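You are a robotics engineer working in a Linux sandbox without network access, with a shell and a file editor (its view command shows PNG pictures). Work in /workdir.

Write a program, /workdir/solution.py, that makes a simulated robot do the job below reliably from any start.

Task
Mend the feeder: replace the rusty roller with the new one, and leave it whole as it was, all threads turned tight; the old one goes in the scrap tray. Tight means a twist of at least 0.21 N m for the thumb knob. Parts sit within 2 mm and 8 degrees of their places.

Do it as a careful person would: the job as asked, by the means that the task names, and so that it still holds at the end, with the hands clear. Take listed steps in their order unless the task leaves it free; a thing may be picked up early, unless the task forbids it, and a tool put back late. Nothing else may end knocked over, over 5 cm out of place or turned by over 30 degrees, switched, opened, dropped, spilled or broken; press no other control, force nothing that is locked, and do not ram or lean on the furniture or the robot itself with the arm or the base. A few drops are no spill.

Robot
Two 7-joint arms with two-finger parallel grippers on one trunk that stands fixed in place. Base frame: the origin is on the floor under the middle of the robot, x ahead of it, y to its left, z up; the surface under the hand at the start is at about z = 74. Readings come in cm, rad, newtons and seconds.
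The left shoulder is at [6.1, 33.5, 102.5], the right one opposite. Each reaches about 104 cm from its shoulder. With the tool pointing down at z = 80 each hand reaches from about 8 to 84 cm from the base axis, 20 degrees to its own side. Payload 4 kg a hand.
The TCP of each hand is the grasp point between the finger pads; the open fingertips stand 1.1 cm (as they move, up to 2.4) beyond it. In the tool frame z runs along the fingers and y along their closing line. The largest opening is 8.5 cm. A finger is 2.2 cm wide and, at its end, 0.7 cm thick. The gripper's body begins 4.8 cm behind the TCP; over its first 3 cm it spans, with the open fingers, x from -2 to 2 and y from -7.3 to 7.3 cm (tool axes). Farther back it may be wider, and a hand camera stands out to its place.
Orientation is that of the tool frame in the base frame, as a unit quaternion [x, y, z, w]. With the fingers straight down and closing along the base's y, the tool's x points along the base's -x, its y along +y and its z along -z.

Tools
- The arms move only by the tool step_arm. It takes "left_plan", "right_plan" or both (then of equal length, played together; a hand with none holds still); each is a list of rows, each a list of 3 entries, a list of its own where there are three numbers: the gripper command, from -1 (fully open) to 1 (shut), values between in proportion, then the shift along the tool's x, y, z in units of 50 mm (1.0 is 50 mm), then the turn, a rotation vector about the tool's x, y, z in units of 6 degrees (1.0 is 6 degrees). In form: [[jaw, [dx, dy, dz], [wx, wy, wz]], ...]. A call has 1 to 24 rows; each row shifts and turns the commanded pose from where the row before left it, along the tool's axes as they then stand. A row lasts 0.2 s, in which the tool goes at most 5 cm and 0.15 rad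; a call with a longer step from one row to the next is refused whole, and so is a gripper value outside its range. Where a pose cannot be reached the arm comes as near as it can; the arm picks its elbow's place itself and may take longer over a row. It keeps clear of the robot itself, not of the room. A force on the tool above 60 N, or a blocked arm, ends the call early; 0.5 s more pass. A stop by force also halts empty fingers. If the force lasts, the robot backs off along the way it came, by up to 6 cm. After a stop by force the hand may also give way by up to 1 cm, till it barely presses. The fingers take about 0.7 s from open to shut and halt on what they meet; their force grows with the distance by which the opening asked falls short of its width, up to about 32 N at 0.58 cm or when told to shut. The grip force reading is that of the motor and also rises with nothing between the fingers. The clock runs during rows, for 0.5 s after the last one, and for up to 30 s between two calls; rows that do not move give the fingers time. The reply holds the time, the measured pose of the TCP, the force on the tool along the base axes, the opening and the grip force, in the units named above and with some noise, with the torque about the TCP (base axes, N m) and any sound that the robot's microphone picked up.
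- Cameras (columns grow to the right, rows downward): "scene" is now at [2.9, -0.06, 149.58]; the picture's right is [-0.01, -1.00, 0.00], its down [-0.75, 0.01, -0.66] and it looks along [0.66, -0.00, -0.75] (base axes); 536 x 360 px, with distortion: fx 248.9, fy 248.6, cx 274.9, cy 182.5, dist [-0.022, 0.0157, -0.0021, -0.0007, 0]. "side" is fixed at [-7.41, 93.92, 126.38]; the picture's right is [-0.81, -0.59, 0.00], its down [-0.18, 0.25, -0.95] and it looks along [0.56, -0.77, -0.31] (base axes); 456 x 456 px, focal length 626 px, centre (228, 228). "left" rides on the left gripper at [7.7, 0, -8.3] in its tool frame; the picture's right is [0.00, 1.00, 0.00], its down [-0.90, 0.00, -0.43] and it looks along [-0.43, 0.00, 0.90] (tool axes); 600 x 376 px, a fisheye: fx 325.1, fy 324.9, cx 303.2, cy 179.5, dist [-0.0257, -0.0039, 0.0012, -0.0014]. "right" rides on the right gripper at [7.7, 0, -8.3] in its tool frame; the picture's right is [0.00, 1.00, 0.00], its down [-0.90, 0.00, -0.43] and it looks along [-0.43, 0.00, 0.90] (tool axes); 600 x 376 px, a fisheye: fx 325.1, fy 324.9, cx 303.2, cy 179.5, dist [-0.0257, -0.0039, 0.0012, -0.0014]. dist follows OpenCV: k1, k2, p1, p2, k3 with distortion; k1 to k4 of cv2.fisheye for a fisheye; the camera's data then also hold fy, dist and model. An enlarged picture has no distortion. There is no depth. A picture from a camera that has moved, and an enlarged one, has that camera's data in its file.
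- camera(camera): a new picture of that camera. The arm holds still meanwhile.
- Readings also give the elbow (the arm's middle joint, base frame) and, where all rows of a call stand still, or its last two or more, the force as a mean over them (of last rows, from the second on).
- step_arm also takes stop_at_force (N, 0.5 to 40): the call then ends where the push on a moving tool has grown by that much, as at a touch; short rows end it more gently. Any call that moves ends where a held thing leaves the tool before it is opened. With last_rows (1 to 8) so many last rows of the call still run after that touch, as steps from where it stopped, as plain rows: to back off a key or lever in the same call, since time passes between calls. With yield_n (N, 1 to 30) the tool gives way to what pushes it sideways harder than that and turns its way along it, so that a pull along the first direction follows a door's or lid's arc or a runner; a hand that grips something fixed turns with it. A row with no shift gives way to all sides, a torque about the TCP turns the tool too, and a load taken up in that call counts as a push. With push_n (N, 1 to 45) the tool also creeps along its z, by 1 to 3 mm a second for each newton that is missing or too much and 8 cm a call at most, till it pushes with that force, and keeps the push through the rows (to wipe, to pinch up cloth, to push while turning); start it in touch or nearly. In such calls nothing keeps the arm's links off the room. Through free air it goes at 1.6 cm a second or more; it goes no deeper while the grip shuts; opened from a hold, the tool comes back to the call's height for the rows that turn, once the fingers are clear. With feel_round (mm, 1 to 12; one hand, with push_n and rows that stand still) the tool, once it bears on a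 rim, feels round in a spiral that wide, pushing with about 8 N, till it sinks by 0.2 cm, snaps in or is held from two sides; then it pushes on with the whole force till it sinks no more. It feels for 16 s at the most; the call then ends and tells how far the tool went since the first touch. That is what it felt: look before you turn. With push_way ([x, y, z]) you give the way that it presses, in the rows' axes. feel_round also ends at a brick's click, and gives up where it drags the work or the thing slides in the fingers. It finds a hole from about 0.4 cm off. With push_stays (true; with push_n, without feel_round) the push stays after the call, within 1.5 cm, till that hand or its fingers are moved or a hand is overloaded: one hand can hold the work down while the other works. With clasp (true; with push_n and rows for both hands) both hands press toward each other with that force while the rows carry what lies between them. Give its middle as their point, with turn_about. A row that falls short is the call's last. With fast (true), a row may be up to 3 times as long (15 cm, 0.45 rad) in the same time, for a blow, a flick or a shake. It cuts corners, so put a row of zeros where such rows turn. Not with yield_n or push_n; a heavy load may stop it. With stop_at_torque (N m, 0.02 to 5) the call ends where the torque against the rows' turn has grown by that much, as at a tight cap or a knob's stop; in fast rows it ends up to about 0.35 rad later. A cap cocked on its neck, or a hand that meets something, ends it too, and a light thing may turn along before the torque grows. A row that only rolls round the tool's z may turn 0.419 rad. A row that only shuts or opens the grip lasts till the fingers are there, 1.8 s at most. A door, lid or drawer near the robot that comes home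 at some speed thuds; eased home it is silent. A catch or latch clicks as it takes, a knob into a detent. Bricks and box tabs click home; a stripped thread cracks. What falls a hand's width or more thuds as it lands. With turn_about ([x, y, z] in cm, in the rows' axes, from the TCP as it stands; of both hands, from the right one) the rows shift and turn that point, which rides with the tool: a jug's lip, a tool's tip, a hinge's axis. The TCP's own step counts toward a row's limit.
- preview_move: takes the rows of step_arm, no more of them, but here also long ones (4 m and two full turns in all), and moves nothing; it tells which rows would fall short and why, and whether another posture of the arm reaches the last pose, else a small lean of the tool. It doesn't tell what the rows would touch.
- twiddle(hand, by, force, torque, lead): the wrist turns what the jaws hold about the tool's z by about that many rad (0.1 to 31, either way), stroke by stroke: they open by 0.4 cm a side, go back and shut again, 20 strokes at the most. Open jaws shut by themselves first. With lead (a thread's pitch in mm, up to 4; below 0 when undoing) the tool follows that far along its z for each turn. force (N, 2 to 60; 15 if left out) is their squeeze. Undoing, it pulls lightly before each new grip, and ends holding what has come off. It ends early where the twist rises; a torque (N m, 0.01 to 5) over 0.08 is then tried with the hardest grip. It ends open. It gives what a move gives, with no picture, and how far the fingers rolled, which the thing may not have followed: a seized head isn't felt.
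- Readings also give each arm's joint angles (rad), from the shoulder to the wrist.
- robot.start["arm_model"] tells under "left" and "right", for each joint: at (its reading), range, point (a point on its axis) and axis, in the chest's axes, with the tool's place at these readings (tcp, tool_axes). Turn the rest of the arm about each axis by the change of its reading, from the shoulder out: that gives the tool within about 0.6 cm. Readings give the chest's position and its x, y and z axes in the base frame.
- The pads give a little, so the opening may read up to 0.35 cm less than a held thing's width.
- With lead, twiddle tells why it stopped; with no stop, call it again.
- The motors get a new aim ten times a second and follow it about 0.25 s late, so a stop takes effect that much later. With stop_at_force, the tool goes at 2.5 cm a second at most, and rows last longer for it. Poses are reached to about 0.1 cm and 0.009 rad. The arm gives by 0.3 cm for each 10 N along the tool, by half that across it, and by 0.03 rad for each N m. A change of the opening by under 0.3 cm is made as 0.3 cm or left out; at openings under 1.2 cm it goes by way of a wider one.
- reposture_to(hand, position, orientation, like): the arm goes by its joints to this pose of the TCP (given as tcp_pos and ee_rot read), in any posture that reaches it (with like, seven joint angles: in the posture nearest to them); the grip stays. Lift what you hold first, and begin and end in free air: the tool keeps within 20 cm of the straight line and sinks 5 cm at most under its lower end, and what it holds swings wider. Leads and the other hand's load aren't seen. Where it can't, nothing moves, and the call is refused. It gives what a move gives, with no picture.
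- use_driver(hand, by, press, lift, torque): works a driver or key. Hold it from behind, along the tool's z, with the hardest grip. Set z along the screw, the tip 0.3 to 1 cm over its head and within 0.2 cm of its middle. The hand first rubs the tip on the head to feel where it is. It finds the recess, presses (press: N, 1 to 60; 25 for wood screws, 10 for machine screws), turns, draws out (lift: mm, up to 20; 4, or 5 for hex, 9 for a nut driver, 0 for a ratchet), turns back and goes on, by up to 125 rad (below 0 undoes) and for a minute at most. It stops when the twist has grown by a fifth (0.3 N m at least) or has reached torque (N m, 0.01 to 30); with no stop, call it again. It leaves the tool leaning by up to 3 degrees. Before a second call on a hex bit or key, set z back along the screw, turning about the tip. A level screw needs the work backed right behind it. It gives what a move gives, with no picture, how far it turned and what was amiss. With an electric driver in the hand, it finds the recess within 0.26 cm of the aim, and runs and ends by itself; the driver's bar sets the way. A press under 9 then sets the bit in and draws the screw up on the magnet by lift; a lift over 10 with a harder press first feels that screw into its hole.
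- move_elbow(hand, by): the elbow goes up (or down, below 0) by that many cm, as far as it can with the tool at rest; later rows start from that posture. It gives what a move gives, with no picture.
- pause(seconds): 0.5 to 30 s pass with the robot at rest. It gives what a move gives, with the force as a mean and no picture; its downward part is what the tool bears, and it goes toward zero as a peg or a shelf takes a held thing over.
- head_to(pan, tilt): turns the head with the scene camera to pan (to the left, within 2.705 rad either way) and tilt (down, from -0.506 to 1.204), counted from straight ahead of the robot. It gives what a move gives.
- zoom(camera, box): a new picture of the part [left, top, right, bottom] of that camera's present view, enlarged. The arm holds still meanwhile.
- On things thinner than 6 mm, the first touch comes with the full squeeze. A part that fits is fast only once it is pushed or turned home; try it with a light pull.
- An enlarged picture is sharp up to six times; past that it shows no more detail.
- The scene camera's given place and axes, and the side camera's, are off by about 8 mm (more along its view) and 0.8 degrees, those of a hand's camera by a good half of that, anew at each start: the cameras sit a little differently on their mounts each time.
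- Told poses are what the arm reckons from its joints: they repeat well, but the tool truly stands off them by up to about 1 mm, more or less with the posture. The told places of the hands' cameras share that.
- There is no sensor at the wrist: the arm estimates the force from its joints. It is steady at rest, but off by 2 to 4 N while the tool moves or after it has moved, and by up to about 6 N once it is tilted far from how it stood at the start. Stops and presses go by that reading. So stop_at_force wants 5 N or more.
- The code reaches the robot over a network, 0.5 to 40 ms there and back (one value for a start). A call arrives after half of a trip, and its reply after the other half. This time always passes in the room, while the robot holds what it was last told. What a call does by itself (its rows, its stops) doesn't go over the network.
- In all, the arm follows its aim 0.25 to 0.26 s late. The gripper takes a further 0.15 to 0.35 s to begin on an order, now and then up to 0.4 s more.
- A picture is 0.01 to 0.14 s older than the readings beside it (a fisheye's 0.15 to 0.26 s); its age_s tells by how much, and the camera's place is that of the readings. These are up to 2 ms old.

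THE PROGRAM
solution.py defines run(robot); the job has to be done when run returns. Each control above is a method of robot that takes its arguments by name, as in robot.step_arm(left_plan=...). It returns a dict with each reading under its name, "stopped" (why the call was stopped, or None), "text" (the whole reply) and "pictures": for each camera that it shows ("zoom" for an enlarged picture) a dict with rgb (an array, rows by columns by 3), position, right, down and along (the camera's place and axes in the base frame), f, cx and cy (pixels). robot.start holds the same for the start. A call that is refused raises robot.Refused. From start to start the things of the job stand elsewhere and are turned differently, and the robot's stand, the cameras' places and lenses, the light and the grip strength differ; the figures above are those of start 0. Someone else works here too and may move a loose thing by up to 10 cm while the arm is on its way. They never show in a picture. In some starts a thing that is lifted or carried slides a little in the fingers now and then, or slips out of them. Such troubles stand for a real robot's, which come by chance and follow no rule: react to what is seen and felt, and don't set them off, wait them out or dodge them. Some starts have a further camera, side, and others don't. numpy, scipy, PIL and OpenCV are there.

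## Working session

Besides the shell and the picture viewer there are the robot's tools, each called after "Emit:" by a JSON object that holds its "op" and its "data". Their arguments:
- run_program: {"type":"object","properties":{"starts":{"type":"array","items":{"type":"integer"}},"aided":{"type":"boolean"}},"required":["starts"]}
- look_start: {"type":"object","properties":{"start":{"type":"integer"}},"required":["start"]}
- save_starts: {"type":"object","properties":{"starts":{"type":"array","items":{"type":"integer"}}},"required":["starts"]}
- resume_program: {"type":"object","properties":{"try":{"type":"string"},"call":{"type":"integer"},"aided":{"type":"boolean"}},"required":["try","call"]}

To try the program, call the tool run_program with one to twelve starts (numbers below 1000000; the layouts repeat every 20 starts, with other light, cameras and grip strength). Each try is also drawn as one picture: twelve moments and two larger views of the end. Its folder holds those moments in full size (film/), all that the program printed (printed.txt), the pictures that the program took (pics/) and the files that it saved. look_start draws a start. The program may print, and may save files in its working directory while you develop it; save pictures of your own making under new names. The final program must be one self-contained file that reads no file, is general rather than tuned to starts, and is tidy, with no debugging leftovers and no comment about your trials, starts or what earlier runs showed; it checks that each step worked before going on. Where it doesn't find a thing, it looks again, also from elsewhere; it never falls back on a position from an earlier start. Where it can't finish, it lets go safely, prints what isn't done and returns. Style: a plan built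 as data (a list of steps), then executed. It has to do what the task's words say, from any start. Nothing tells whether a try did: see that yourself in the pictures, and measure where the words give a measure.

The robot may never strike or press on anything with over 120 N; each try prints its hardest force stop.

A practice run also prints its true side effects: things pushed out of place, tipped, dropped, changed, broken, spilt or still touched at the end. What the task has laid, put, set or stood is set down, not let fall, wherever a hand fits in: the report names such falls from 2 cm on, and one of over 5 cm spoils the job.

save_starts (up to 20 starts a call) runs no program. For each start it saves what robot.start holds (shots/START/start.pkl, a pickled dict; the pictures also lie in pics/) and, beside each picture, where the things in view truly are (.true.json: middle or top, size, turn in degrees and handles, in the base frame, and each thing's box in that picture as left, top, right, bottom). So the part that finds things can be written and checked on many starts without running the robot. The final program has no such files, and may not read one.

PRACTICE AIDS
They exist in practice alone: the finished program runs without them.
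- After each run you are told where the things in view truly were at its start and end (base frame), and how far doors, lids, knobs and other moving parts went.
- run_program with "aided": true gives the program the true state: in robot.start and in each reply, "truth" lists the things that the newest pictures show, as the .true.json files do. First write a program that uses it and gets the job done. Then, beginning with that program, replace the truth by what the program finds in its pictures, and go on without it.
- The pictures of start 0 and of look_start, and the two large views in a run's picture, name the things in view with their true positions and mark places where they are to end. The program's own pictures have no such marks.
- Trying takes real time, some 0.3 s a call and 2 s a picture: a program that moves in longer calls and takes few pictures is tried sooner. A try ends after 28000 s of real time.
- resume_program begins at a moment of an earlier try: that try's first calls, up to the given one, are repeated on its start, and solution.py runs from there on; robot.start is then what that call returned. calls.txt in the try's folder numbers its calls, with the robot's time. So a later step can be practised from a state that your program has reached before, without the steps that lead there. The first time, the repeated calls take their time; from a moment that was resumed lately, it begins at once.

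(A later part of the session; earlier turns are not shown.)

View /workdir/runs/013_start4/film.png

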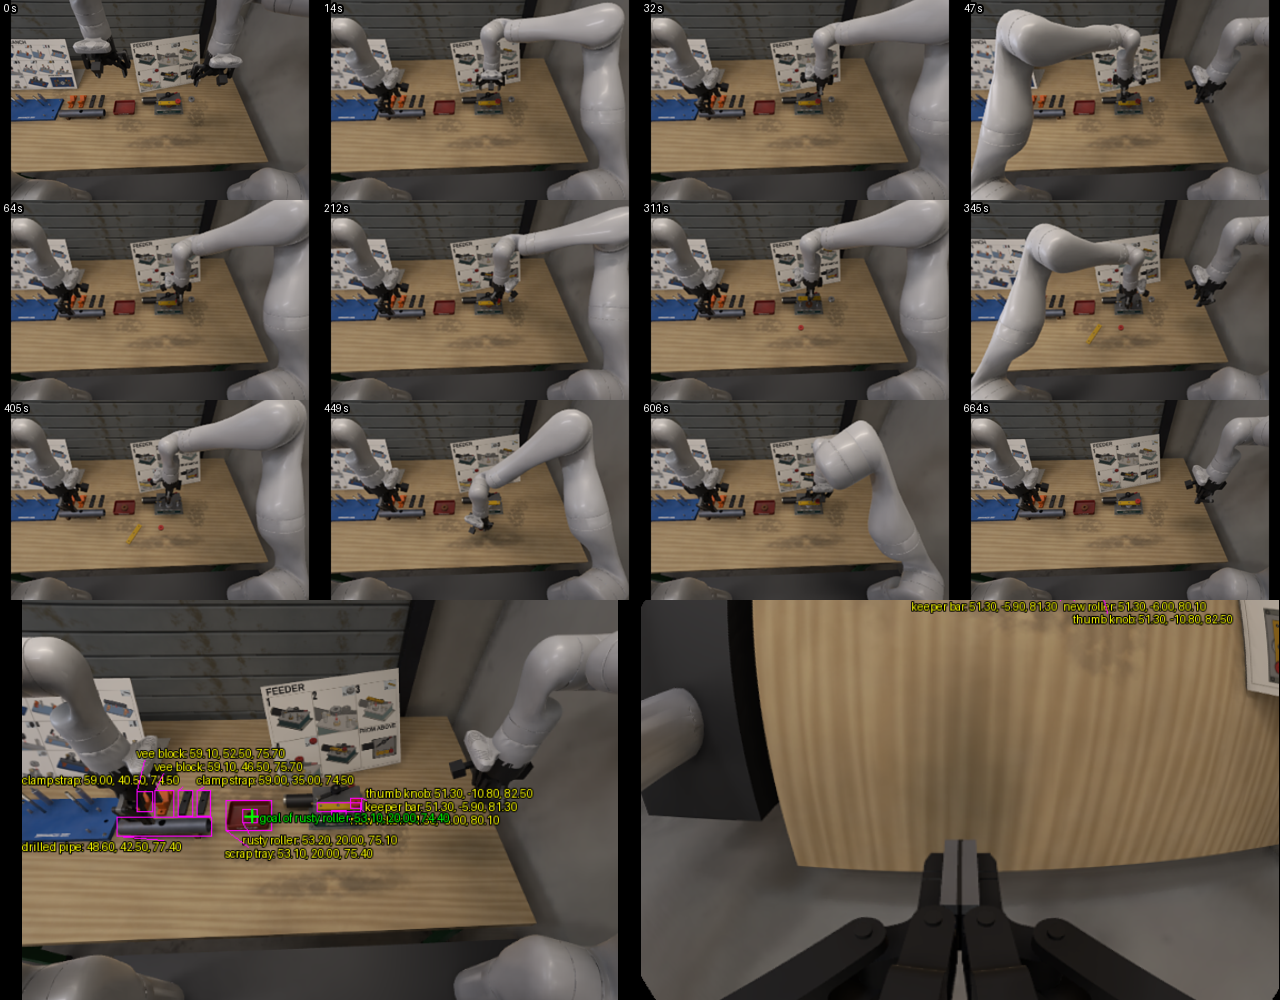

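```bash
cd /workdir && cat core.py
```

```text
"""Mend the feeder: swap its rusty roller for the new one and close it up again.

Lengths are in cm and angles in rad. A pose is a 4x4 matrix, in the base frame unless said otherwise.
Parts are found by their colour and measured by fitting their edges in the hand cameras' pictures.
The job is the list PLAN at the end of this file; a step that goes wrong looks again and starts over.
"""
from collections import namedtuple

import cv2
import numpy as np
from scipy.optimize import least_squares
from scipy.spatial.transform import Rotation


class Trouble(Exception):
    """A step has not worked and may be tried again."""


# ---------------------------------------------------------------- geometry

X, Y, Z = np.eye(3)
DEGREE = np.pi / 180
DOWN = np.diag([-1.0, 1.0, -1.0])
inverse = np.linalg.inv
norm = np.linalg.norm


def rot(vector):
    return Rotation.from_rotvec(vector).as_matrix()


def frame(position=(0, 0, 0), axes=np.eye(3)):
    pose = np.eye(4)
    pose[:3, :3], pose[:3, 3] = axes, position
    return pose


def moved(pose, change):
    """The pose shifted by change[:3] and turned by change[3:], in its own axes."""
    return pose @ frame(change[:3], rot(change[3:]))


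def spun(pose, angle):
    return pose @ frame(axes=rot(angle * Z))


def raised(pose, height):
    return frame(height * Z) @ pose


def carry(pose, points):
    """Points given in the axes of a pose (or of each of several poses), in the base frame."""
    if pose.ndim == 2:
        return points @ pose[:3, :3].T + pose[:3, 3]
    return points @ pose[:, :3, :3].transpose(0, 2, 1) + pose[:, None, :3, 3]


def difference(pose, goal):
    """The shift and the rotation vector that lead from pose to goal, in the axes of pose."""
    step = inverse(pose) @ goal
    return step[:3, 3], Rotation.from_matrix(step[:3, :3]).as_rotvec()


def tilt(pose):
    return np.arccos(np.clip(pose[2, 2], -1, 1))


def heading(vector):
    return np.arctan2(vector[..., 1], vector[..., 0])


def wrap(angle):
    return (angle + np.pi) % (2 * np.pi) - np.pi


def angles(count, span=2 * np.pi):
    return np.arange(count) * span / count


def ramp(value, zero, one):
    return np.clip((value - zero) / (one - zero), 0, 1)


def hand_axes(yaw, lean=np.zeros(3)):
    return rot(lean) @ rot(yaw * Z) @ DOWN


def yaw_and_lean(pose):
    axis = np.cross(-Z, pose[:3, 2])
    lean = axis / max(norm(axis), 1e-9) * np.arctan2(norm(axis), -pose[2, 2])
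    return heading((rot(-lean) @ pose[:3, :3] @ DOWN)[:, 0]), lean


class Box:
    """An obstacle between two corners, given in the axes of a pose."""

    def __init__(self, pose, low, high):
        self.into, self.low, self.high = inverse(pose), np.array(low), np.array(high)

    def gap(self, points):
        local = carry(self.into, points)
        return np.maximum(self.low - local, local - self.high).max(-1)


# ---------------------------------------------------------------- pictures

WOOD = np.array([0.16, 0.29])
TINTS = {  # how well a pixel fits a colour, from log(R/G), log(G/B) and its brightness against the table's
    'yellow': lambda a, b, light: ramp(b, 0.6, 1.0) * ramp(a, 0.62, 0.48),
    'red': lambda a, b, light: ramp(a - b, 0.3, 0.55),
    'rust': lambda a, b, light: ramp(a, 0.28, 0.42) * ramp(a - b, 0.55, 0.35) * ramp(b - a, 0.35, 0.15),
    'grey': lambda a, b, light: ramp(abs(a) + abs(b), 0.3, 0.16) * ramp(light, 0.25, 0.4),
    'white': lambda a, b, light: ramp(abs(a) + abs(b), 0.3, 0.2) * ramp(light, 1.0, 1.2),
    'wood': lambda a, b, light: ramp(np.hypot(a - WOOD[0], b - WOOD[1]), 0.2, 0.14),
}


def sample(image, uv):
    uv = np.clip(uv, -1e4, 1e4).astype(np.float32)
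    return cv2.remap(image, uv[..., 0], uv[..., 1], cv2.INTER_LINEAR, borderMode=cv2.BORDER_REPLICATE)


def plane(xs, ys, z):
    return np.stack(np.broadcast_arrays(xs[:, None], ys[None, :], z), -1)


class View:
    """A picture with its camera. mount corrects the camera's told pose; wood is the table's colour in it."""

    def __init__(self, picture, mount=np.zeros(6), wood=(*WOOD, 100)):
        u, _, v = np.linalg.svd(np.column_stack([picture[key] for key in ('right', 'down', 'along')]))
        self.told = frame(picture['position'], u @ v)
        self.pose = moved(self.told, mount)
        self.focal = np.array([picture['f'], picture.get('fy', picture['f'])])
        self.middle = np.array([picture['cx'], picture['cy']])
        self.model, self.bend = picture.get('model'), picture.get('dist')
        self.rgb = cv2.GaussianBlur(picture['rgb'].astype(np.float32), (0, 0), 0.9)
        self.size = np.array(self.rgb.shape[1::-1])
        self.colour = np.dstack([-np.diff(np.log(self.rgb + 3)), self.rgb.mean(2)])
        self.wood, self.tints = wood, {}

    def tint(self, name):
        if name not in self.tints:
            a, b = (self.colour[..., :2] - self.wood[:2] + WOOD).transpose(2, 0, 1)
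            self.tints[name] = TINTS[name](a, b, self.colour[..., 2] / self.wood[2]).astype(np.float32)
        return self.tints[name]

    def pixels(self, points, camera=None):
        camera = self.pose if camera is None else camera
        local = (points - camera[:3, 3]) @ camera[:3, :3]
        xy = local[..., :2] / np.maximum(local[..., 2:], 1e-3)
        radius, k = norm(xy, axis=-1, keepdims=True) + 1e-9, self.bend
        if self.model == 'fisheye':
            angle = np.arctan(radius)
            xy = xy / radius * angle * np.polyval([k[3], k[2], k[1], k[0], 1], angle ** 2)
        elif self.model:
            xy = xy * np.polyval([k[4], k[1], k[0], 1], np.minimum(radius, 1.5) ** 2)
        return xy * self.focal + self.middle

    def shows(self, uv):
        return ((uv > 3) & (uv < self.size - 4)).all(-1)

    def scale(self, point):
        """Pixels per cm at a point."""
        return self.focal[0] / ((point - self.pose[:3, 3]) @ self.pose[:3, 2])

    def map(self, tint, grid):
        uv = self.pixels(grid)
        return sample(self.tint(tint), uv) * self.shows(uv)

    def along_sight(self, points, origin, normal=Z):
        """Where the lines of sight through the points meet a plane."""
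        eye = self.pose[:3, 3]
        return eye + (points - eye) * ((origin - eye) @ normal / ((points - eye) @ normal))[..., None]

    def box_round(self, points):
        uv = self.pixels(points)
        return [int(n) for n in np.r_[np.maximum(uv.min(0), 0), np.minimum(uv.max(0), self.size)]]

    def table_colour(self):
        uv = self.pixels(plane(np.arange(32.0, 62), np.arange(-35.0, 35), TABLE))
        return np.median(sample(self.colour, uv)[self.shows(uv)], axis=0)


# ---------------------------------------------------------------- shapes and their fit to pictures

Edge = namedtuple('Edge', 'point tangent face1 face2 smooth')


def line(start, end, face1, face2, pitch=0.2):
    count = int(norm(end - start) / pitch)
    return [Edge(start + (i + 0.5) / count * (end - start), (end - start) / norm(end - start), face1, face2, False)
            for i in range(count)]


def outward(angle):
    return np.cos(angle) * X + np.sin(angle) * Y


def ring(middle, radius, *slopes):
    """A round edge between two faces, whose normals rise by these slopes."""
    return [Edge(middle + radius * r, np.cross(Z, r), *(r * np.cos(s) + Z * np.sin(s) for s in slopes), False)
            for r in map(outward, angles(max(20, int(radius * 32))))]


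def hole(middle, radius):
    slope = np.sign(middle[2]) * np.pi / 2
    return ring(middle, radius, slope, slope)


def disc(low, high, radius, chamfer):
    edges = [Edge(z * Z + radius * outward(a), Z, outward(a - np.pi / 48), outward(a + np.pi / 48), True)
             for a in angles(48) for z in np.linspace(low, high, 6)[1:-1]]
    for z, side in ((low, -1), (high, 1)):
        edges += ring(z * Z, radius - chamfer, side * np.pi / 2, side * np.pi / 4)
        edges += ring((z - side * chamfer) * Z, radius, side * np.pi / 4, 0)
    return edges


def block(half, corner=0.0):
    edges = []
    for along, u, v in ((X, Y, Z), (Y, Z, X), (Z, X, Y))[:2 if corner else 3]:
        for face1, face2 in ((u, v), (u, -v), (-u, v), (-u, -v)):
            middle, reach = (face1 + face2) * half, along * half - along * corner
            edges += line(middle - reach, middle + reach, face1, face2)
    return edges


def square_hole(z, half):
    face = np.sign(z) * Z
    return [edge for u, v in ((X, Y), (Y, X), (-X, Y), (-Y, X))
            for edge in line(z * Z + half * (u - 0.9 * v), z * Z + half * (u + 0.9 * v), face, face, 0.08)]


class Match:
    """Edge points of a shape, and where a picture shows an edge next to each."""

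    def __init__(self, view, points, found, normals, weights):
        self.view, self.points, self.found, self.normals, self.weights = view, points, found, normals, weights

    def misses(self, pose, camera=None):
        return ((self.view.pixels(carry(pose, self.points), camera) - self.found) * self.normals).sum(1)


class Shape:
    def __init__(self, tint, edges):
        self.tint = tint
        self.points, self.tangents, self.face1, self.face2, self.smooth = map(np.array, zip(*edges))

    def project(self, view, pose):
        """The edge points that face the camera: their places, pixels, normals, and which are on the outline."""
        sight = carry(inverse(pose), view.pose[:3, 3]) - self.points
        sight /= norm(sight, axis=1, keepdims=True)
        facing1, facing2 = (sight * self.face1).sum(1), (sight * self.face2).sum(1)
        outline = facing1 * facing2 < 0
        seen = outline | ((np.minimum(facing1, facing2) > 0.12) & ~self.smooth)
        uv, along, out = (view.pixels(carry(pose, (self.points + 0.01 * way)[seen]))
                          for way in (0, self.tangents, self.face1 + self.face2))
        normals = (along - uv)[:, ::-1] * [1, -1]
        normals /= norm(normals, axis=1, keepdims=True) + 1e-12
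        normals[((out - uv) * normals).sum(1) < 0] *= -1
        return self.points[seen], uv, normals, outline[seen]

    def match(self, view, pose, reach):
        """Look up to reach cm to both sides of each edge; from afar only the coloured outline counts."""
        points, uv, normals, outline = self.project(view, pose)
        rough = reach > 0.25
        used = view.shows(uv) & (outline | (not rough))
        if used.sum() < 12:
            return None
        points, uv, normals, outline = points[used], uv[used], normals[used], outline[used]
        scale = view.scale(pose[:3, 3])
        reach = max(reach * scale, 2.0)
        pitch = max(0.5, reach / 16)
        gap = max(1, round(1.2 / pitch))
        count = round(reach / pitch) + gap + 1
        offsets = np.arange(-count, count + 1) * pitch
        grid = uv[:, None] + offsets[None, :, None] * normals[:, None]
        aside = 0.04 * scale * (normals[:, ::-1] * [1, -1])[:, None]
        rgb = sum(sample(view.rgb, grid + k * aside) for k in (-1, 0, 1)) / 3
        tint = sample(view.tint(self.tint), grid)
        step = norm(rgb[:, 2 * gap:] - rgb[:, :-2 * gap], axis=2) / (rgb.mean((1, 2))[:, None] + 10)
        fall = np.maximum(tint[:, :-2 * gap] - tint[:, 2 * gap:], 0) * outline[:, None]
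        offsets = offsets[gap:-gap]
        merit = (np.sqrt(step) * (0.15 if rough else 1) + fall) * np.exp(-0.5 * (offsets / reach) ** 2)
        peak = (step[:, 1:-1] >= step[:, :-2]) & (step[:, 1:-1] >= step[:, 2:])
        merit = merit[:, 1:-1] * (peak | rough)
        i, k = np.arange(len(points)), merit.argmax(1) + 1
        before, top, after = step[i, k - 1], step[i, k], step[i, k + 1]
        fraction = np.clip(0.5 * (after - before) / np.maximum(2 * top - before - after, 1e-6), -0.5, 0.5)
        found = uv + (offsets[k] + fraction * pitch)[:, None] * normals
        weights = ramp(top, 0.03, 0.15)
        if rough:
            weights = ramp(fall[i, k], 0.1, 0.5) + 0.1 * weights
        return Match(view, points, found, normals / scale, weights * (merit.max(1) > 0))

    def refine(self, view, start, slack, basis, reaches):
        """The pose near start that fits best, and the share of the edges that the picture bears out.

        slack holds the shifts and turns to be expected, along the axes in basis.
        """
        def pose_at(change):
            return frame(start[:3, 3] + basis @ change[:3], rot(basis @ change[3:]) @ start[:3, :3])

        change, stiffness = np.zeros(6), np.array(slack) ** -2.0
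        for reach in reaches:
            match = self.match(view, pose_at(change), reach)
            if match is None:
                return start, 0.0
            misses = match.misses(pose_at(change))
            slopes = np.column_stack([match.misses(pose_at(change + 1e-4 * u)) - misses for u in np.eye(6)]) / 1e-4
            step = np.zeros(6)
            for width in np.array([1.0, 0.6, 0.4, 0.3]) * reach:
                weighted = slopes.T * match.weights / (1 + ((misses + slopes @ step) / width) ** 2) ** 2 / reach ** 2
                step = -np.linalg.solve(weighted @ slopes + np.diag(stiffness), weighted @ misses + stiffness * change)
            change = change + step
        pose = pose_at(change)
        return pose, float(np.mean(match.weights * np.exp(-0.5 * (match.misses(pose) / 0.025) ** 2)))

    def slide(self, view, guesses, reach):
        """Each guess moved level by up to reach cm to where colour and edges agree best; the best come first."""
        scale = view.scale(guesses[0][:3, 3])
        shrink = min(1.0, 14 / scale)
        rgb, tint = (cv2.resize(image, None, fx=shrink, fy=shrink, interpolation=cv2.INTER_AREA)
                     for image in (view.rgb, view.tint(self.tint)))
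        gx, gy = (cv2.Sobel(np.log(rgb + 10), cv2.CV_32F, *order) / 8 for order in ((1, 0), (0, 1)))
        ways = np.dstack([(gx * gx - gy * gy).sum(2), 2 * (gx * gy).sum(2)])
        ways = cv2.GaussianBlur(ways / ((gx * gx + gy * gy).sum(2, keepdims=True) + 0.003), (0, 0), 0.8)
        layers = np.dstack([2 * tint - 1, ways]).astype(np.float32)
        margin = int(reach * scale * shrink) + 1
        outlines = [((uv + 0.5) * shrink - 0.5, normals)
                    for _, uv, normals, _ in (self.project(view, guess) for guess in guesses)]
        area = np.mean([cv2.contourArea(cv2.convexHull(uv.astype(np.float32))) for uv, _ in outlines])
        ranked = []
        for guess, (uv, normals) in zip(guesses, outlines):
            corner = np.floor(uv.min(0))
            at = np.round(uv - corner).astype(np.int32)
            size = at.max(0) + 1
            cover = cv2.fillConvexPoly(np.zeros(size[::-1], np.float32), cv2.convexHull(at), 0.5 / area)
            stencil = np.dstack([cover, 0 * cover, 0 * cover])
            twice = 2 * heading(normals)
            np.add.at(stencil, (at[:, 1], at[:, 0]), np.c_[0 * twice, np.cos(twice), np.sin(twice)] / len(at))
            window = cv2.warpAffine(layers, np.c_[np.eye(2), margin - corner], tuple(size + 2 * margin))
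            _, score, _, best = cv2.minMaxLoc(cv2.matchTemplate(window, stencil, cv2.TM_CCORR))
< truncated lines 346-858 >
...best[0]:
                    effort = taking[i] + self.best_place(hand, part, grips[i], places)[1] + 2 * hand.parked
                    best = min(best, (effort, hand, grips[i]), key=lambda choice: choice[0])
        return best[1:]

    def reach_round(self, hand, part, grip):
        """Bring the open fingers round the part, after a last look at it."""
        self.travel(hand, raised(part.pose @ inverse(grip), HOVER))
        hand.open(part.width + 2 * PLAY)
        self.check(hand, part)
        goal = part.pose @ inverse(grip)
        hand.move(raised(goal, 2.2), pace=1.0)
        if hand.move(goal, pace=0.35, stop_at_force=8) and hand.pose[2, 3] > goal[2, 3] + 0.25:
            part.lost = True
            raise Trouble(f'the fingers met something on their way to the {part.name}')
        hand.settle(goal)

    def lift(self, part):
        hand = part.hand
        hand.move(raised(hand.pose, part.entry), pace=0.4)
        hand.move(raised(hand.pose, HOVER - part.entry), pace=1.0, rest=3)
        self.check_grip(part)

    def pick_up(self, part, places, hands):
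        hand, grip = self.best_grip(part, places, hands)
        if hand is None:
            hand, grip = self.best_grip(part, self.spare_places(part), self.hands)
        if hand is None:
            part.lost = True
            raise Trouble(f'the {part.name} cannot be gripped as it lies')
        self.reach_round(hand, part, grip)
        hand.open(0)
        if abs(hand.read('grip_width') - part.width) > 0.4:
            part.lost = True
            raise Trouble(f'the fingers have missed the {part.name}')
        hand.hold(part)
        self.lift(part)

    def bring(self, part, places, hands):
        """Hold the part over the best of the places and return that; if need be, take it anew from the table."""
        for _ in range(3):
            if not part.hand:
                self.pick_up(part, places, hands)
            hand = part.hand
            place, effort = self.best_place(hand, part, part.grip, places)
            if hand in hands and np.isfinite(effort):
                self.travel(hand, raised(place @ inverse(part.grip), HOVER))
                self.check_grip(part)
                return place
            self.put_on_table(part)
        raise Trouble(f'the {part.name} cannot be brought to its place')

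    def release(self, part):
        hand = part.hand
        hand.let_go()
        hand.open(part.width + 2 * PLAY)
        hand.move(raised(hand.pose, HOVER), pace=1.0, rest=3)

    def set_down(self, part, place):
        """Lower the part till it stands on its place, and let go."""
        hand = part.hand
        goal = place @ inverse(part.grip)
        hand.move(raised(goal, 3.0), pace=1.0)
        if not hand.move(raised(goal, 0.3), pace=0.4, stop_at_force=8):
            hand.move(raised(goal, -0.3), pace=0.08, stop_at_force=5)
        if hand.pose[2, 3] > goal[2, 3] + 0.4:
            self.room[norm(plane(*WORK_AREA, place[2, 3]) - place[:3, 3], axis=-1) < 4] = 0
            raise Trouble(f'something is in the way of the {part.name}')
        self.release(part)

    def put_on_table(self, part):
        hand = part.hand
        place, effort = self.best_place(hand, part, part.grip, self.spare_places(part))
        if not np.isfinite(effort):
            raise Trouble(f'the {part.name} cannot be set down as it is held')
        self.travel(hand, raised(place @ inverse(part.grip), HOVER))
        self.check_grip(part)
        self.set_down(part, place)
        self.check(hand, part)

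    def thread_on(self, part, seat):
        """Lower the part over its pins or shaft till it sits, and let go; if it catches, lift it and aim anew."""
        hand = part.hand
        for attempt in range(4):
            goal = seat @ inverse(part.grip)
            hand.move(raised(goal, part.entry + 0.4), pace=0.5)
            hand.settle(raised(goal, part.entry + 0.1))
            options = {'yield_n': 2} if attempt % 2 else {}
            hand.move(raised(goal, -0.25), pace=0.12, stop_at_force=8 + 3 * attempt, **options)
            if hand.pose[2, 3] < goal[2, 3] + 0.25:
                return self.release(part)
            hand.move(raised(hand.pose, part.entry + 0.5), pace=0.4, rest=3)
            self.check_grip(part)
        self.put_on_table(part)
        raise Trouble(f'the {part.name} does not go on')

    # ---- the steps of the plan

    def view_bar(self, hand, guess):
        """Views of the mounted bar from near and far and from two sides, and its fit in each."""
        views, poses = [], []
        for distance, roll in ((24, 0.6), (17, 0.6), (17, 2.2), (23, 2.2)):
            if not self.look(guess[:3, 3], distance, [hand], roll):
                continue
            view = hand.zoom(guess[:3, 3], 8 if views else 10)
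            turns = np.arange(-0.15, 0.16, 0.05)
            pose, _ = self.bar.shape.measure(view, [spun(guess, turn) for turn in turns], 4, (1, 1, 1, 0.03, 0.03, 0.1))
            ends = [view.map('red', carry(end, plane(np.arange(4, 5.7, 0.2), np.arange(-1, 1.1, 0.2), 1.8))).mean()
                    for end in self.bar.alike(pose)]
            pose, quality = BAR_BESIDE_KNOB.refine(view, self.bar.alike(pose)[np.argmax(ends)], NEARLY_LEVEL,
                                                   np.eye(3), (0.15, 0.08, 0.05, 0.05))
            if quality > GOOD_FIT and max(ends) > 0.4:
                views.append(view)
                poses.append(pose)
                guess = frame((*pose[:2, 3], guess[2, 3]), rot(heading(pose[:3, 0]) * Z))
            elif not views:
                break
        return views, poses, guess

    def place_feeder(self, mounted):
        self.table = mounted[2, 3] - BAR_HEIGHT
        self.feeder = [Box(mounted, (x0, y0, -BAR_HEIGHT), (x1, y1, top)) for x0, x1, y0, y1, top in FEEDER_BLOCKS]
        for part in self.parts:
            part.home = mounted @ frame(part.seat)
        for part in (self.knob, self.bar, self.rusty):
            part.pose, part.lost = part.home, False

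    def feel_knob(self, hand):
        """How much higher than believed the knob's top is, by a touch with shut fingers."""
        top = frame(self.knob.home[:3, 3] + (self.knob.half[2] + FINGERTIP) * Z, hand_axes(yaw_and_lean(hand.pose)[0]))
        self.travel(hand, raised(top, 4))
        hand.open(0)
        hand.move(raised(top, 1.5), pace=1.0)
        touched = hand.move(raised(top, -1.5), pace=0.08, stop_at_force=5)
        error = hand.pose[2, 3] - top[2, 3]
        hand.move(raised(top, 4), pace=1.0)
        if not touched:
            raise Trouble('the knob was not felt')
        return error + 0.03

    def survey(self):
        """Find the feeder, and calibrate the cameras on its bar."""
        right, left = self.hands
        for hand in self.hands:
            hand.tuck_elbow()
            hand.open(8.5)
        for overview in self.overviews(self.bar):
            if self.room is None:
                scene, self.leaflets = overview, find_leaflets(overview, self.table)
            for _, spot in find_spots(overview, self.bar, self.table + BAR_HEIGHT, lambda grid: True):
                views, poses, mounted = self.view_bar(right, spot)
                if len(views) >= 3:
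                    break
            else:
                continue
            break
        else:
            raise Trouble('the feeder was not found')
        self.place_feeder(calibrate(BAR_BESIDE_KNOB, views, poses, mounted, 1.0)[1])
        right.mount, mounted = calibrate(BAR_BESIDE_KNOB, views, poses, raised(self.bar.home, self.feel_knob(right)), 1e-3)
        self.place_feeder(mounted)

        views, poses, _ = self.view_bar(left, mounted)
        if len(views) >= 3:
            left.mount = calibrate(BAR_BESIDE_KNOB, views, poses, mounted, 1e-3)[0]

        seen = self.bar.shape.slide(scene, [mounted], 4)[0]
        self.scene_mount[:3] += (mounted[:3, 3] - seen[:3, 3]) @ scene.pose[:3, :3]
        scene = self.scene()
        self.leaflets = find_leaflets(scene, self.table)
        bare = np.uint8(scene.map('wood', plane(*WORK_AREA, self.table)) > 0.5)
        bare = cv2.morphologyEx(bare, cv2.MORPH_CLOSE, np.ones((4, 4)), borderValue=0)
        self.room = cv2.distanceTransform(bare, cv2.DIST_L2, 5) * 0.25

    def grip_on_stud(self):
        """Bring a hand round the knob with its axis on the stud's, and return it."""
        knob, hand = self.knob, self.hands[0]
        grips = np.array([grip for grip in self.grips(knob) if grip[2, 2] < -0.9999]) @ frame(-0.15 * Z)
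        seat = raised(knob.home, knob.pose[2, 3] - knob.home[2, 3])
        grip = grips[self.effort(hand, seat @ inverse(grips), knob.width + 2 * PLAY, knob).argmin()]
        self.travel(hand, raised(seat @ inverse(grip), HOVER))
        hand.open(knob.width + 2 * PLAY)
        self.check(hand, knob)
        if not self.on_stud():
            raise Trouble('the knob is not on its stud')
        goal = seat @ inverse(grip)
        if hand.move(goal, pace=0.4, stop_at_force=8) and hand.pose[2, 3] > goal[2, 3] + 0.25:
            raise Trouble('the fingers met something on their way to the knob')
        hand.settle(goal)
        return hand

    def on_stud(self):
        shift = self.knob.pose[:3, 3] - self.knob.home[:3, 3]
        return not self.knob.hand and norm(shift[:2]) < 0.4 and shift[2] < THREAD + 0.5 and tilt(self.knob.pose) < 0.25

    def unscrew(self, knob):
        self.find(knob)
        if not self.on_stud():
            return
        hand = self.grip_on_stud()
        start = hand.pose
        for _ in range(6):
            stopped = hand.call('twiddle', hand=hand.side, by=-25, lead=-PITCH, force=20, torque=0.6)
            knob.pose = raised(knob.pose, hand.pose[2, 3] - start[2, 3])
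            start = hand.pose
            if 'come off' in (stopped or ''):
                hand.hold(knob)
                hand.play([STILL])
                return self.lift(knob)
        raise Trouble('the knob does not come off')

    def put_aside(self, part):
        self.find(part)
        if not part.hand:
            if part.pose[2, 3] < self.table + 2:
                return
            self.pick_up(part, self.spare_places(part), self.hands)
        self.put_on_table(part)

    def note_shaft(self, roller):
        """The old roller's square hole shows how the shaft is turned."""
        hand = self.look(roller.home[:3, 3], 15, self.hands[:1])
        view = hand.zoom(roller.home[:3, 3], 3.5)
        pose, quality = roller.shape.measure(view, [spun(roller.home, a) for a in roller.headings()], 0.5, LEVEL)
        if quality < GOOD_FIT or norm(pose[:3, 3] - roller.home[:3, 3]) > 0.3:
            raise Trouble('the rusty roller is not seen on its shaft')
        roller.pose = self.new.home = frame(roller.home[:3, 3], rot(heading(pose[:3, 0]) * Z))

    def in_tray(self, part):
        inside = abs(carry(inverse(self.tray.pose), part.pose[:3, 3])) < self.tray.half - (1.5, 1.5, 0)
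        return not part.hand and inside.all()

    def scrap(self, part):
        self.find(self.tray)
        self.find(part)
        if self.in_tray(part):
            return
        floor = self.tray.pose[:3, 3] * [1, 1, 0] + (self.table + TRAY_FLOOR + part.half[2]) * Z
        place = self.bring(part, [frame(floor, rot(yaw * Z)) for yaw in angles(24)], self.hands)
        hand = part.hand
        self.check(hand, self.tray, good=0.3)
        place[:2, 3] = self.tray.pose[:2, 3]
        self.set_down(part, place)
        self.check(hand, part, good=0.35)

    def mount(self, part):
        seat = raised(part.home, THREAD) if part is self.knob else part.home
        self.find(part)
        if not (self.on_stud() if part is self.knob else part.is_at(seat)):
            seat = self.bring(part, [seat] if part is self.bar else part.alike(seat), self.hands[:1])
            hand = part.hand
            self.thread_on(part, seat)
            self.check(hand, part)
            if not (self.on_stud() if part is self.knob else part.is_at(seat, 0.2)):
                raise Trouble(f'the {part.name} is not on its seat')

    def tighten(self, knob):
        self.mount(knob)
        hand = self.grip_on_stud()
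        hand.open(0)
        hand.play([STILL] * 4, push_n=4)
        for _ in range(6):
            stopped = hand.call('twiddle', hand=hand.side, by=25, lead=PITCH, force=20, torque=TIGHT)
            if 'torque asked for' in (stopped or ''):
                break
        else:
            raise Trouble('the knob does not come tight')
        knob.pose = knob.home
        hand.move(raised(hand.pose, HOVER), pace=1.0, rest=3)
        self.check(hand, knob)
        if not knob.is_at(knob.home, 0.25):
            raise Trouble('the knob has not come down on the bar')

    def withdraw(self):
        for hand in self.hands:
            if not hand.parked:
                self.park(hand)

    # ---- when a step goes wrong

    def back_off(self):
        """Lift any hand that is down among the things."""
        for hand in self.hands:
            if hand.parked:
                continue
            if not hand.part:
                hand.open(max(hand.read('grip_width') + 2 * PLAY * (hand.jaw == 1), 4.25 * (1 - hand.jaw)))
            if self.gaps(hand.pose[None], hand.outline()).min() < 3:
                hand.move(raised(hand.pose, 3.5), pace=0.6)

    def give_up(self):
        for part in self.parts:
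            if part.hand:
                self.put_on_table(part)
        self.withdraw()


Step = namedtuple('Step', 'text action part')

PLAN = [
    Step('find the feeder', Job.survey, None),
    Step('unscrew the knob', Job.unscrew, 'knob'),
    Step('put the knob aside', Job.put_aside, 'knob'),
    Step('put the bar aside', Job.put_aside, 'bar'),
    Step('see how the shaft is turned', Job.note_shaft, 'rusty'),
    Step('put the rusty roller in the scrap tray', Job.scrap, 'rusty'),
    Step('put the new roller on the shaft', Job.mount, 'new'),
    Step('put the bar back', Job.mount, 'bar'),
    Step('put the knob back and turn it tight', Job.tighten, 'knob'),
    Step('take the hands away', Job.withdraw, None),
]
TRIES = 6


def attempt(job, action, *arguments, tries=TRIES):
    """Carry out an action, starting it over after each trouble; tell whether it got done."""
    for number in range(tries):
        try:
            if number:
                job.back_off()
            action(job, *arguments)
            return True
        except (Trouble, job.robot.Refused) as trouble:
            print(f'  {trouble}')
    return False


def run(robot):
    job = Job(robot)
    for number, step in enumerate(PLAN):
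        print(step.text)
        if not attempt(job, step.action, *([getattr(job, step.part)] if step.part else [])):
            attempt(job, Job.back_off, tries=1)
            attempt(job, Job.give_up, tries=3)
            print('Not done: ' + '; '.join(left.text for left in PLAN[number:]))
            return
    print('The feeder is mended.')
```

```bash
cd /workdir && cat debug.py build.sh && ls runs/013_start4 && ls runs
```

```text
# ======== practice hooks ========
import time as _time, pickle as _pickle, builtins as _bi, sys as _sys
_log = open('log.txt', 'w')
_T = {'truth': {}, 'n': 0, 'clock': 0, 'elbow': 0, 't0': _time.time()}
_NAMES = {'knob': 'thumb knob', 'bar': 'keeper bar'}
def dbg(*a):
    _log.write(' '.join(str(x) for x in a) + '\n'); _log.flush()
def print(*a):
    _bi.print('%4d %5.0fs' % (_T['n'], _T['clock']), *a); dbg('#####', *a)
def _p(T):
    return '%s yaw %.1f tilt %.1f' % (T[:3, 3].round(2), np.degrees(heading(T[:3, 0])), np.degrees(tilt(T)))
class _Robot:
    def __init__(s, r): s.r, s.start, s.Refused = r, r.start, r.Refused
    def __getattr__(s, name):
        def f(**kw):
            try: out = getattr(s.r, name)(**kw)
            except s.r.Refused as e:
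                dbg('REFUSED', name, e); raise
            _T['n'] += 1; _T['clock'] = out.get('clock', _T['clock'])
            for t in out.get('truth', []):
                if 'centre' in t: _T['truth'][t['name']] = (t, _T['n'])
            side = kw.get('hand') or ('left' if 'left_plan' in kw else 'right' if 'right_plan' in kw else None)
            if side:
                T = frame(out[side + '_tcp_pos'], Rotation.from_quat(out[side + '_ee_rot']).as_matrix()); y, l = yaw_and_lean(T)
                _T['elbow'] = min(_T['elbow'], out['right_elbow'][1])
                extra = [x for x in out['text'].split('\n') if not x.startswith(('clock', 'left_', 'right_', 'chest', 'head pan', 'stopped', 'hardest', 'stops so', 'left joints', 'right joints'))]
                dbg(_T['n'], '%.0fs' % out['clock'], name[:7], side[0], len(kw.get(side + '_plan', [])), {k: v for k, v in kw.items() if k not in ('hand', 'left_plan', 'right_plan')} or '',
                    T[:3, 3], 'yaw %.1f' % np.degrees(y), np.degrees(l[:2]).round(1), 'F', out[side + '_ft_force'], 'w', out[side + '_grip_width'], 'j7 %.1f' % out[side + '_joint angles'][6], 'el %.0f' % out[side + '_elbow'][1], (out['stopped'] or '')[:90], extra or '')
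            else:
                dbg(_T['n'], name, kw.get('camera'))
            return out
        return f
_measure = Shape.measure
def _m(self, view, guesses, *a, **k):
    t = _time.time(); pose, q = _measure(self, view, guesses, *a, **k)
    dbg('     fit', self.tint, len(guesses), 'q %.2f' % q, _p(pose), '%.1fs' % (_time.time() - t))
    im = np.clip(view.rgb[..., ::-1] * (130.0 / view.wood[2]), 0, 255).astype(np.uint8).copy()
    m = self.match(view, pose, 0.04)
    if m:
        for u, w, d in zip(view.pixels(carry(pose, m.points)), m.weights, m.misses(pose)):
            cv2.circle(im, tuple(int(c) for c in np.round(u * 16)), 18, (0, 255, 0) if w > 0.5 and abs(d) < 0.03 else (255, 0, 255), -1, cv2.LINE_AA, 4)
    cv2.putText(im, '%d %s q %.2f' % (_T['n'], _sys._getframe(1).f_code.co_name, q), (5, 50), 0, 0.9, (0, 255, 255), 2)
    cv2.imwrite('fit_%03d_%d.jpg' % (_T['n'], len(guesses)), im)
    _T.setdefault('fits', []).append(dict(n=_T['n'], tint=self.tint, edges=len(self.points), guesses=guesses, args=a, kw=k, pose=pose, q=q, wood=view.wood, cam=view.pose, who=_sys._getframe(1).f_code.co_name))
    return pose, q
Shape.measure = _m
def _truth(part, pose):
    t = _T['truth'].get(_NAMES.get(part.name, part.name))
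    if t and t[1] == _T['n']:
        t = t[0]; per = 360 / (part.turns or 360)
        dbg('     ERR', part.name, (pose[:3, 3] - t['centre']).round(2), 'yaw %.1f' % ((np.degrees(heading(pose[:3, 0])) - t['yaw'] + per / 2) % per - per / 2), 'true', t['centre'], t['yaw'], 'tilt', t['tilt'])
def _wrap(name, after):
    f = getattr(Job, name)
    def g(self, *a, **k):
        out = f(self, *a, **k); after(self, out, *a); return out
    setattr(Job, name, g)
_wrap('check', lambda j, o, h, p, *a: _truth(p, p.pose))
_wrap('find', lambda j, o, p: _truth(p, p.pose) if not p.hand else 0)
def _grip(j, o, p):
    dbg('     grip', p.grip[:3, 3].round(2), 'axis', np.degrees(p.grip[:2, 2]).round(1), 'yaw %.1f' % np.degrees(heading(p.grip[:3, 0]))); _truth(p, p.hand.pose @ p.grip)
_wrap('check_grip', _grip)
_wrap('place_feeder', lambda j, o, m: dbg('     feeder', _p(m), 'mount', j.hands[0].mount.round(3)))
_wrap('spots', lambda j, o, v, p: dbg('     spots', p.name, [s[:3, 3].round(1) for s in o]))
_leaf = find_leaflets
def find_leaflets(view, table):
    out = _leaf(view, table); dbg('     leaflets', [(_p(inverse(b.into)), b.low[0].round(1), b.high[0].round(1)) for b in out]); return out
_run = run
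def run(robot):
    try: _run(_Robot(robot))
    finally:
        _pickle.dump(_T.get('fits'), open('fits.pkl', 'wb'))
        print('elbow min', _T['elbow'], 'real %.0f s' % (_time.time() - _T['t0']))
#!/bin/sh
cd /workdir; cat core.py debug.py > solution.py; python3 -m py_compile solution.py
calls.txt
film
film.png
fit_005_7.jpg
fit_007_7.jpg
fit_009_7.jpg
fit_011_7.jpg
fit_019_7.jpg
fit_021_7.jpg
fit_023_7.jpg
fit_025_7.jpg
fit_030_1.jpg
fit_042_1.jpg
fit_044_1.jpg
fit_050_1.jpg
fit_053_3.jpg
fit_063_1.jpg
fit_065_1.jpg
fit_071_3.jpg
fit_073_6.jpg
fit_077_36.jpg
fit_080_3.jpg
fit_090_1.jpg
fit_092_1.jpg
fit_093_3.jpg
fit_099_3.jpg
fit_103_6.jpg
fit_106_3.jpg
fit_116_1.jpg
fit_118_1.jpg
fit_127_3.jpg
fit_130_3.jpg
fit_140_1.jpg
fit_142_1.jpg
fit_151_3.jpg
fit_154_1.jpg
fit_164_1.jpg
fit_166_1.jpg
fit_175_1.jpg
fit_177_1.jpg
fit_189_1.jpg
fits.pkl
log.txt
pics
printed.txt
solution.py
002_start0
003_start0
004_start0
005_start0
006_start0
007_start0
008_start0
009_start0
009_start15
009_start3
009_start6
010_start0
011_start0
012_start14
012_start5
013_start4
```

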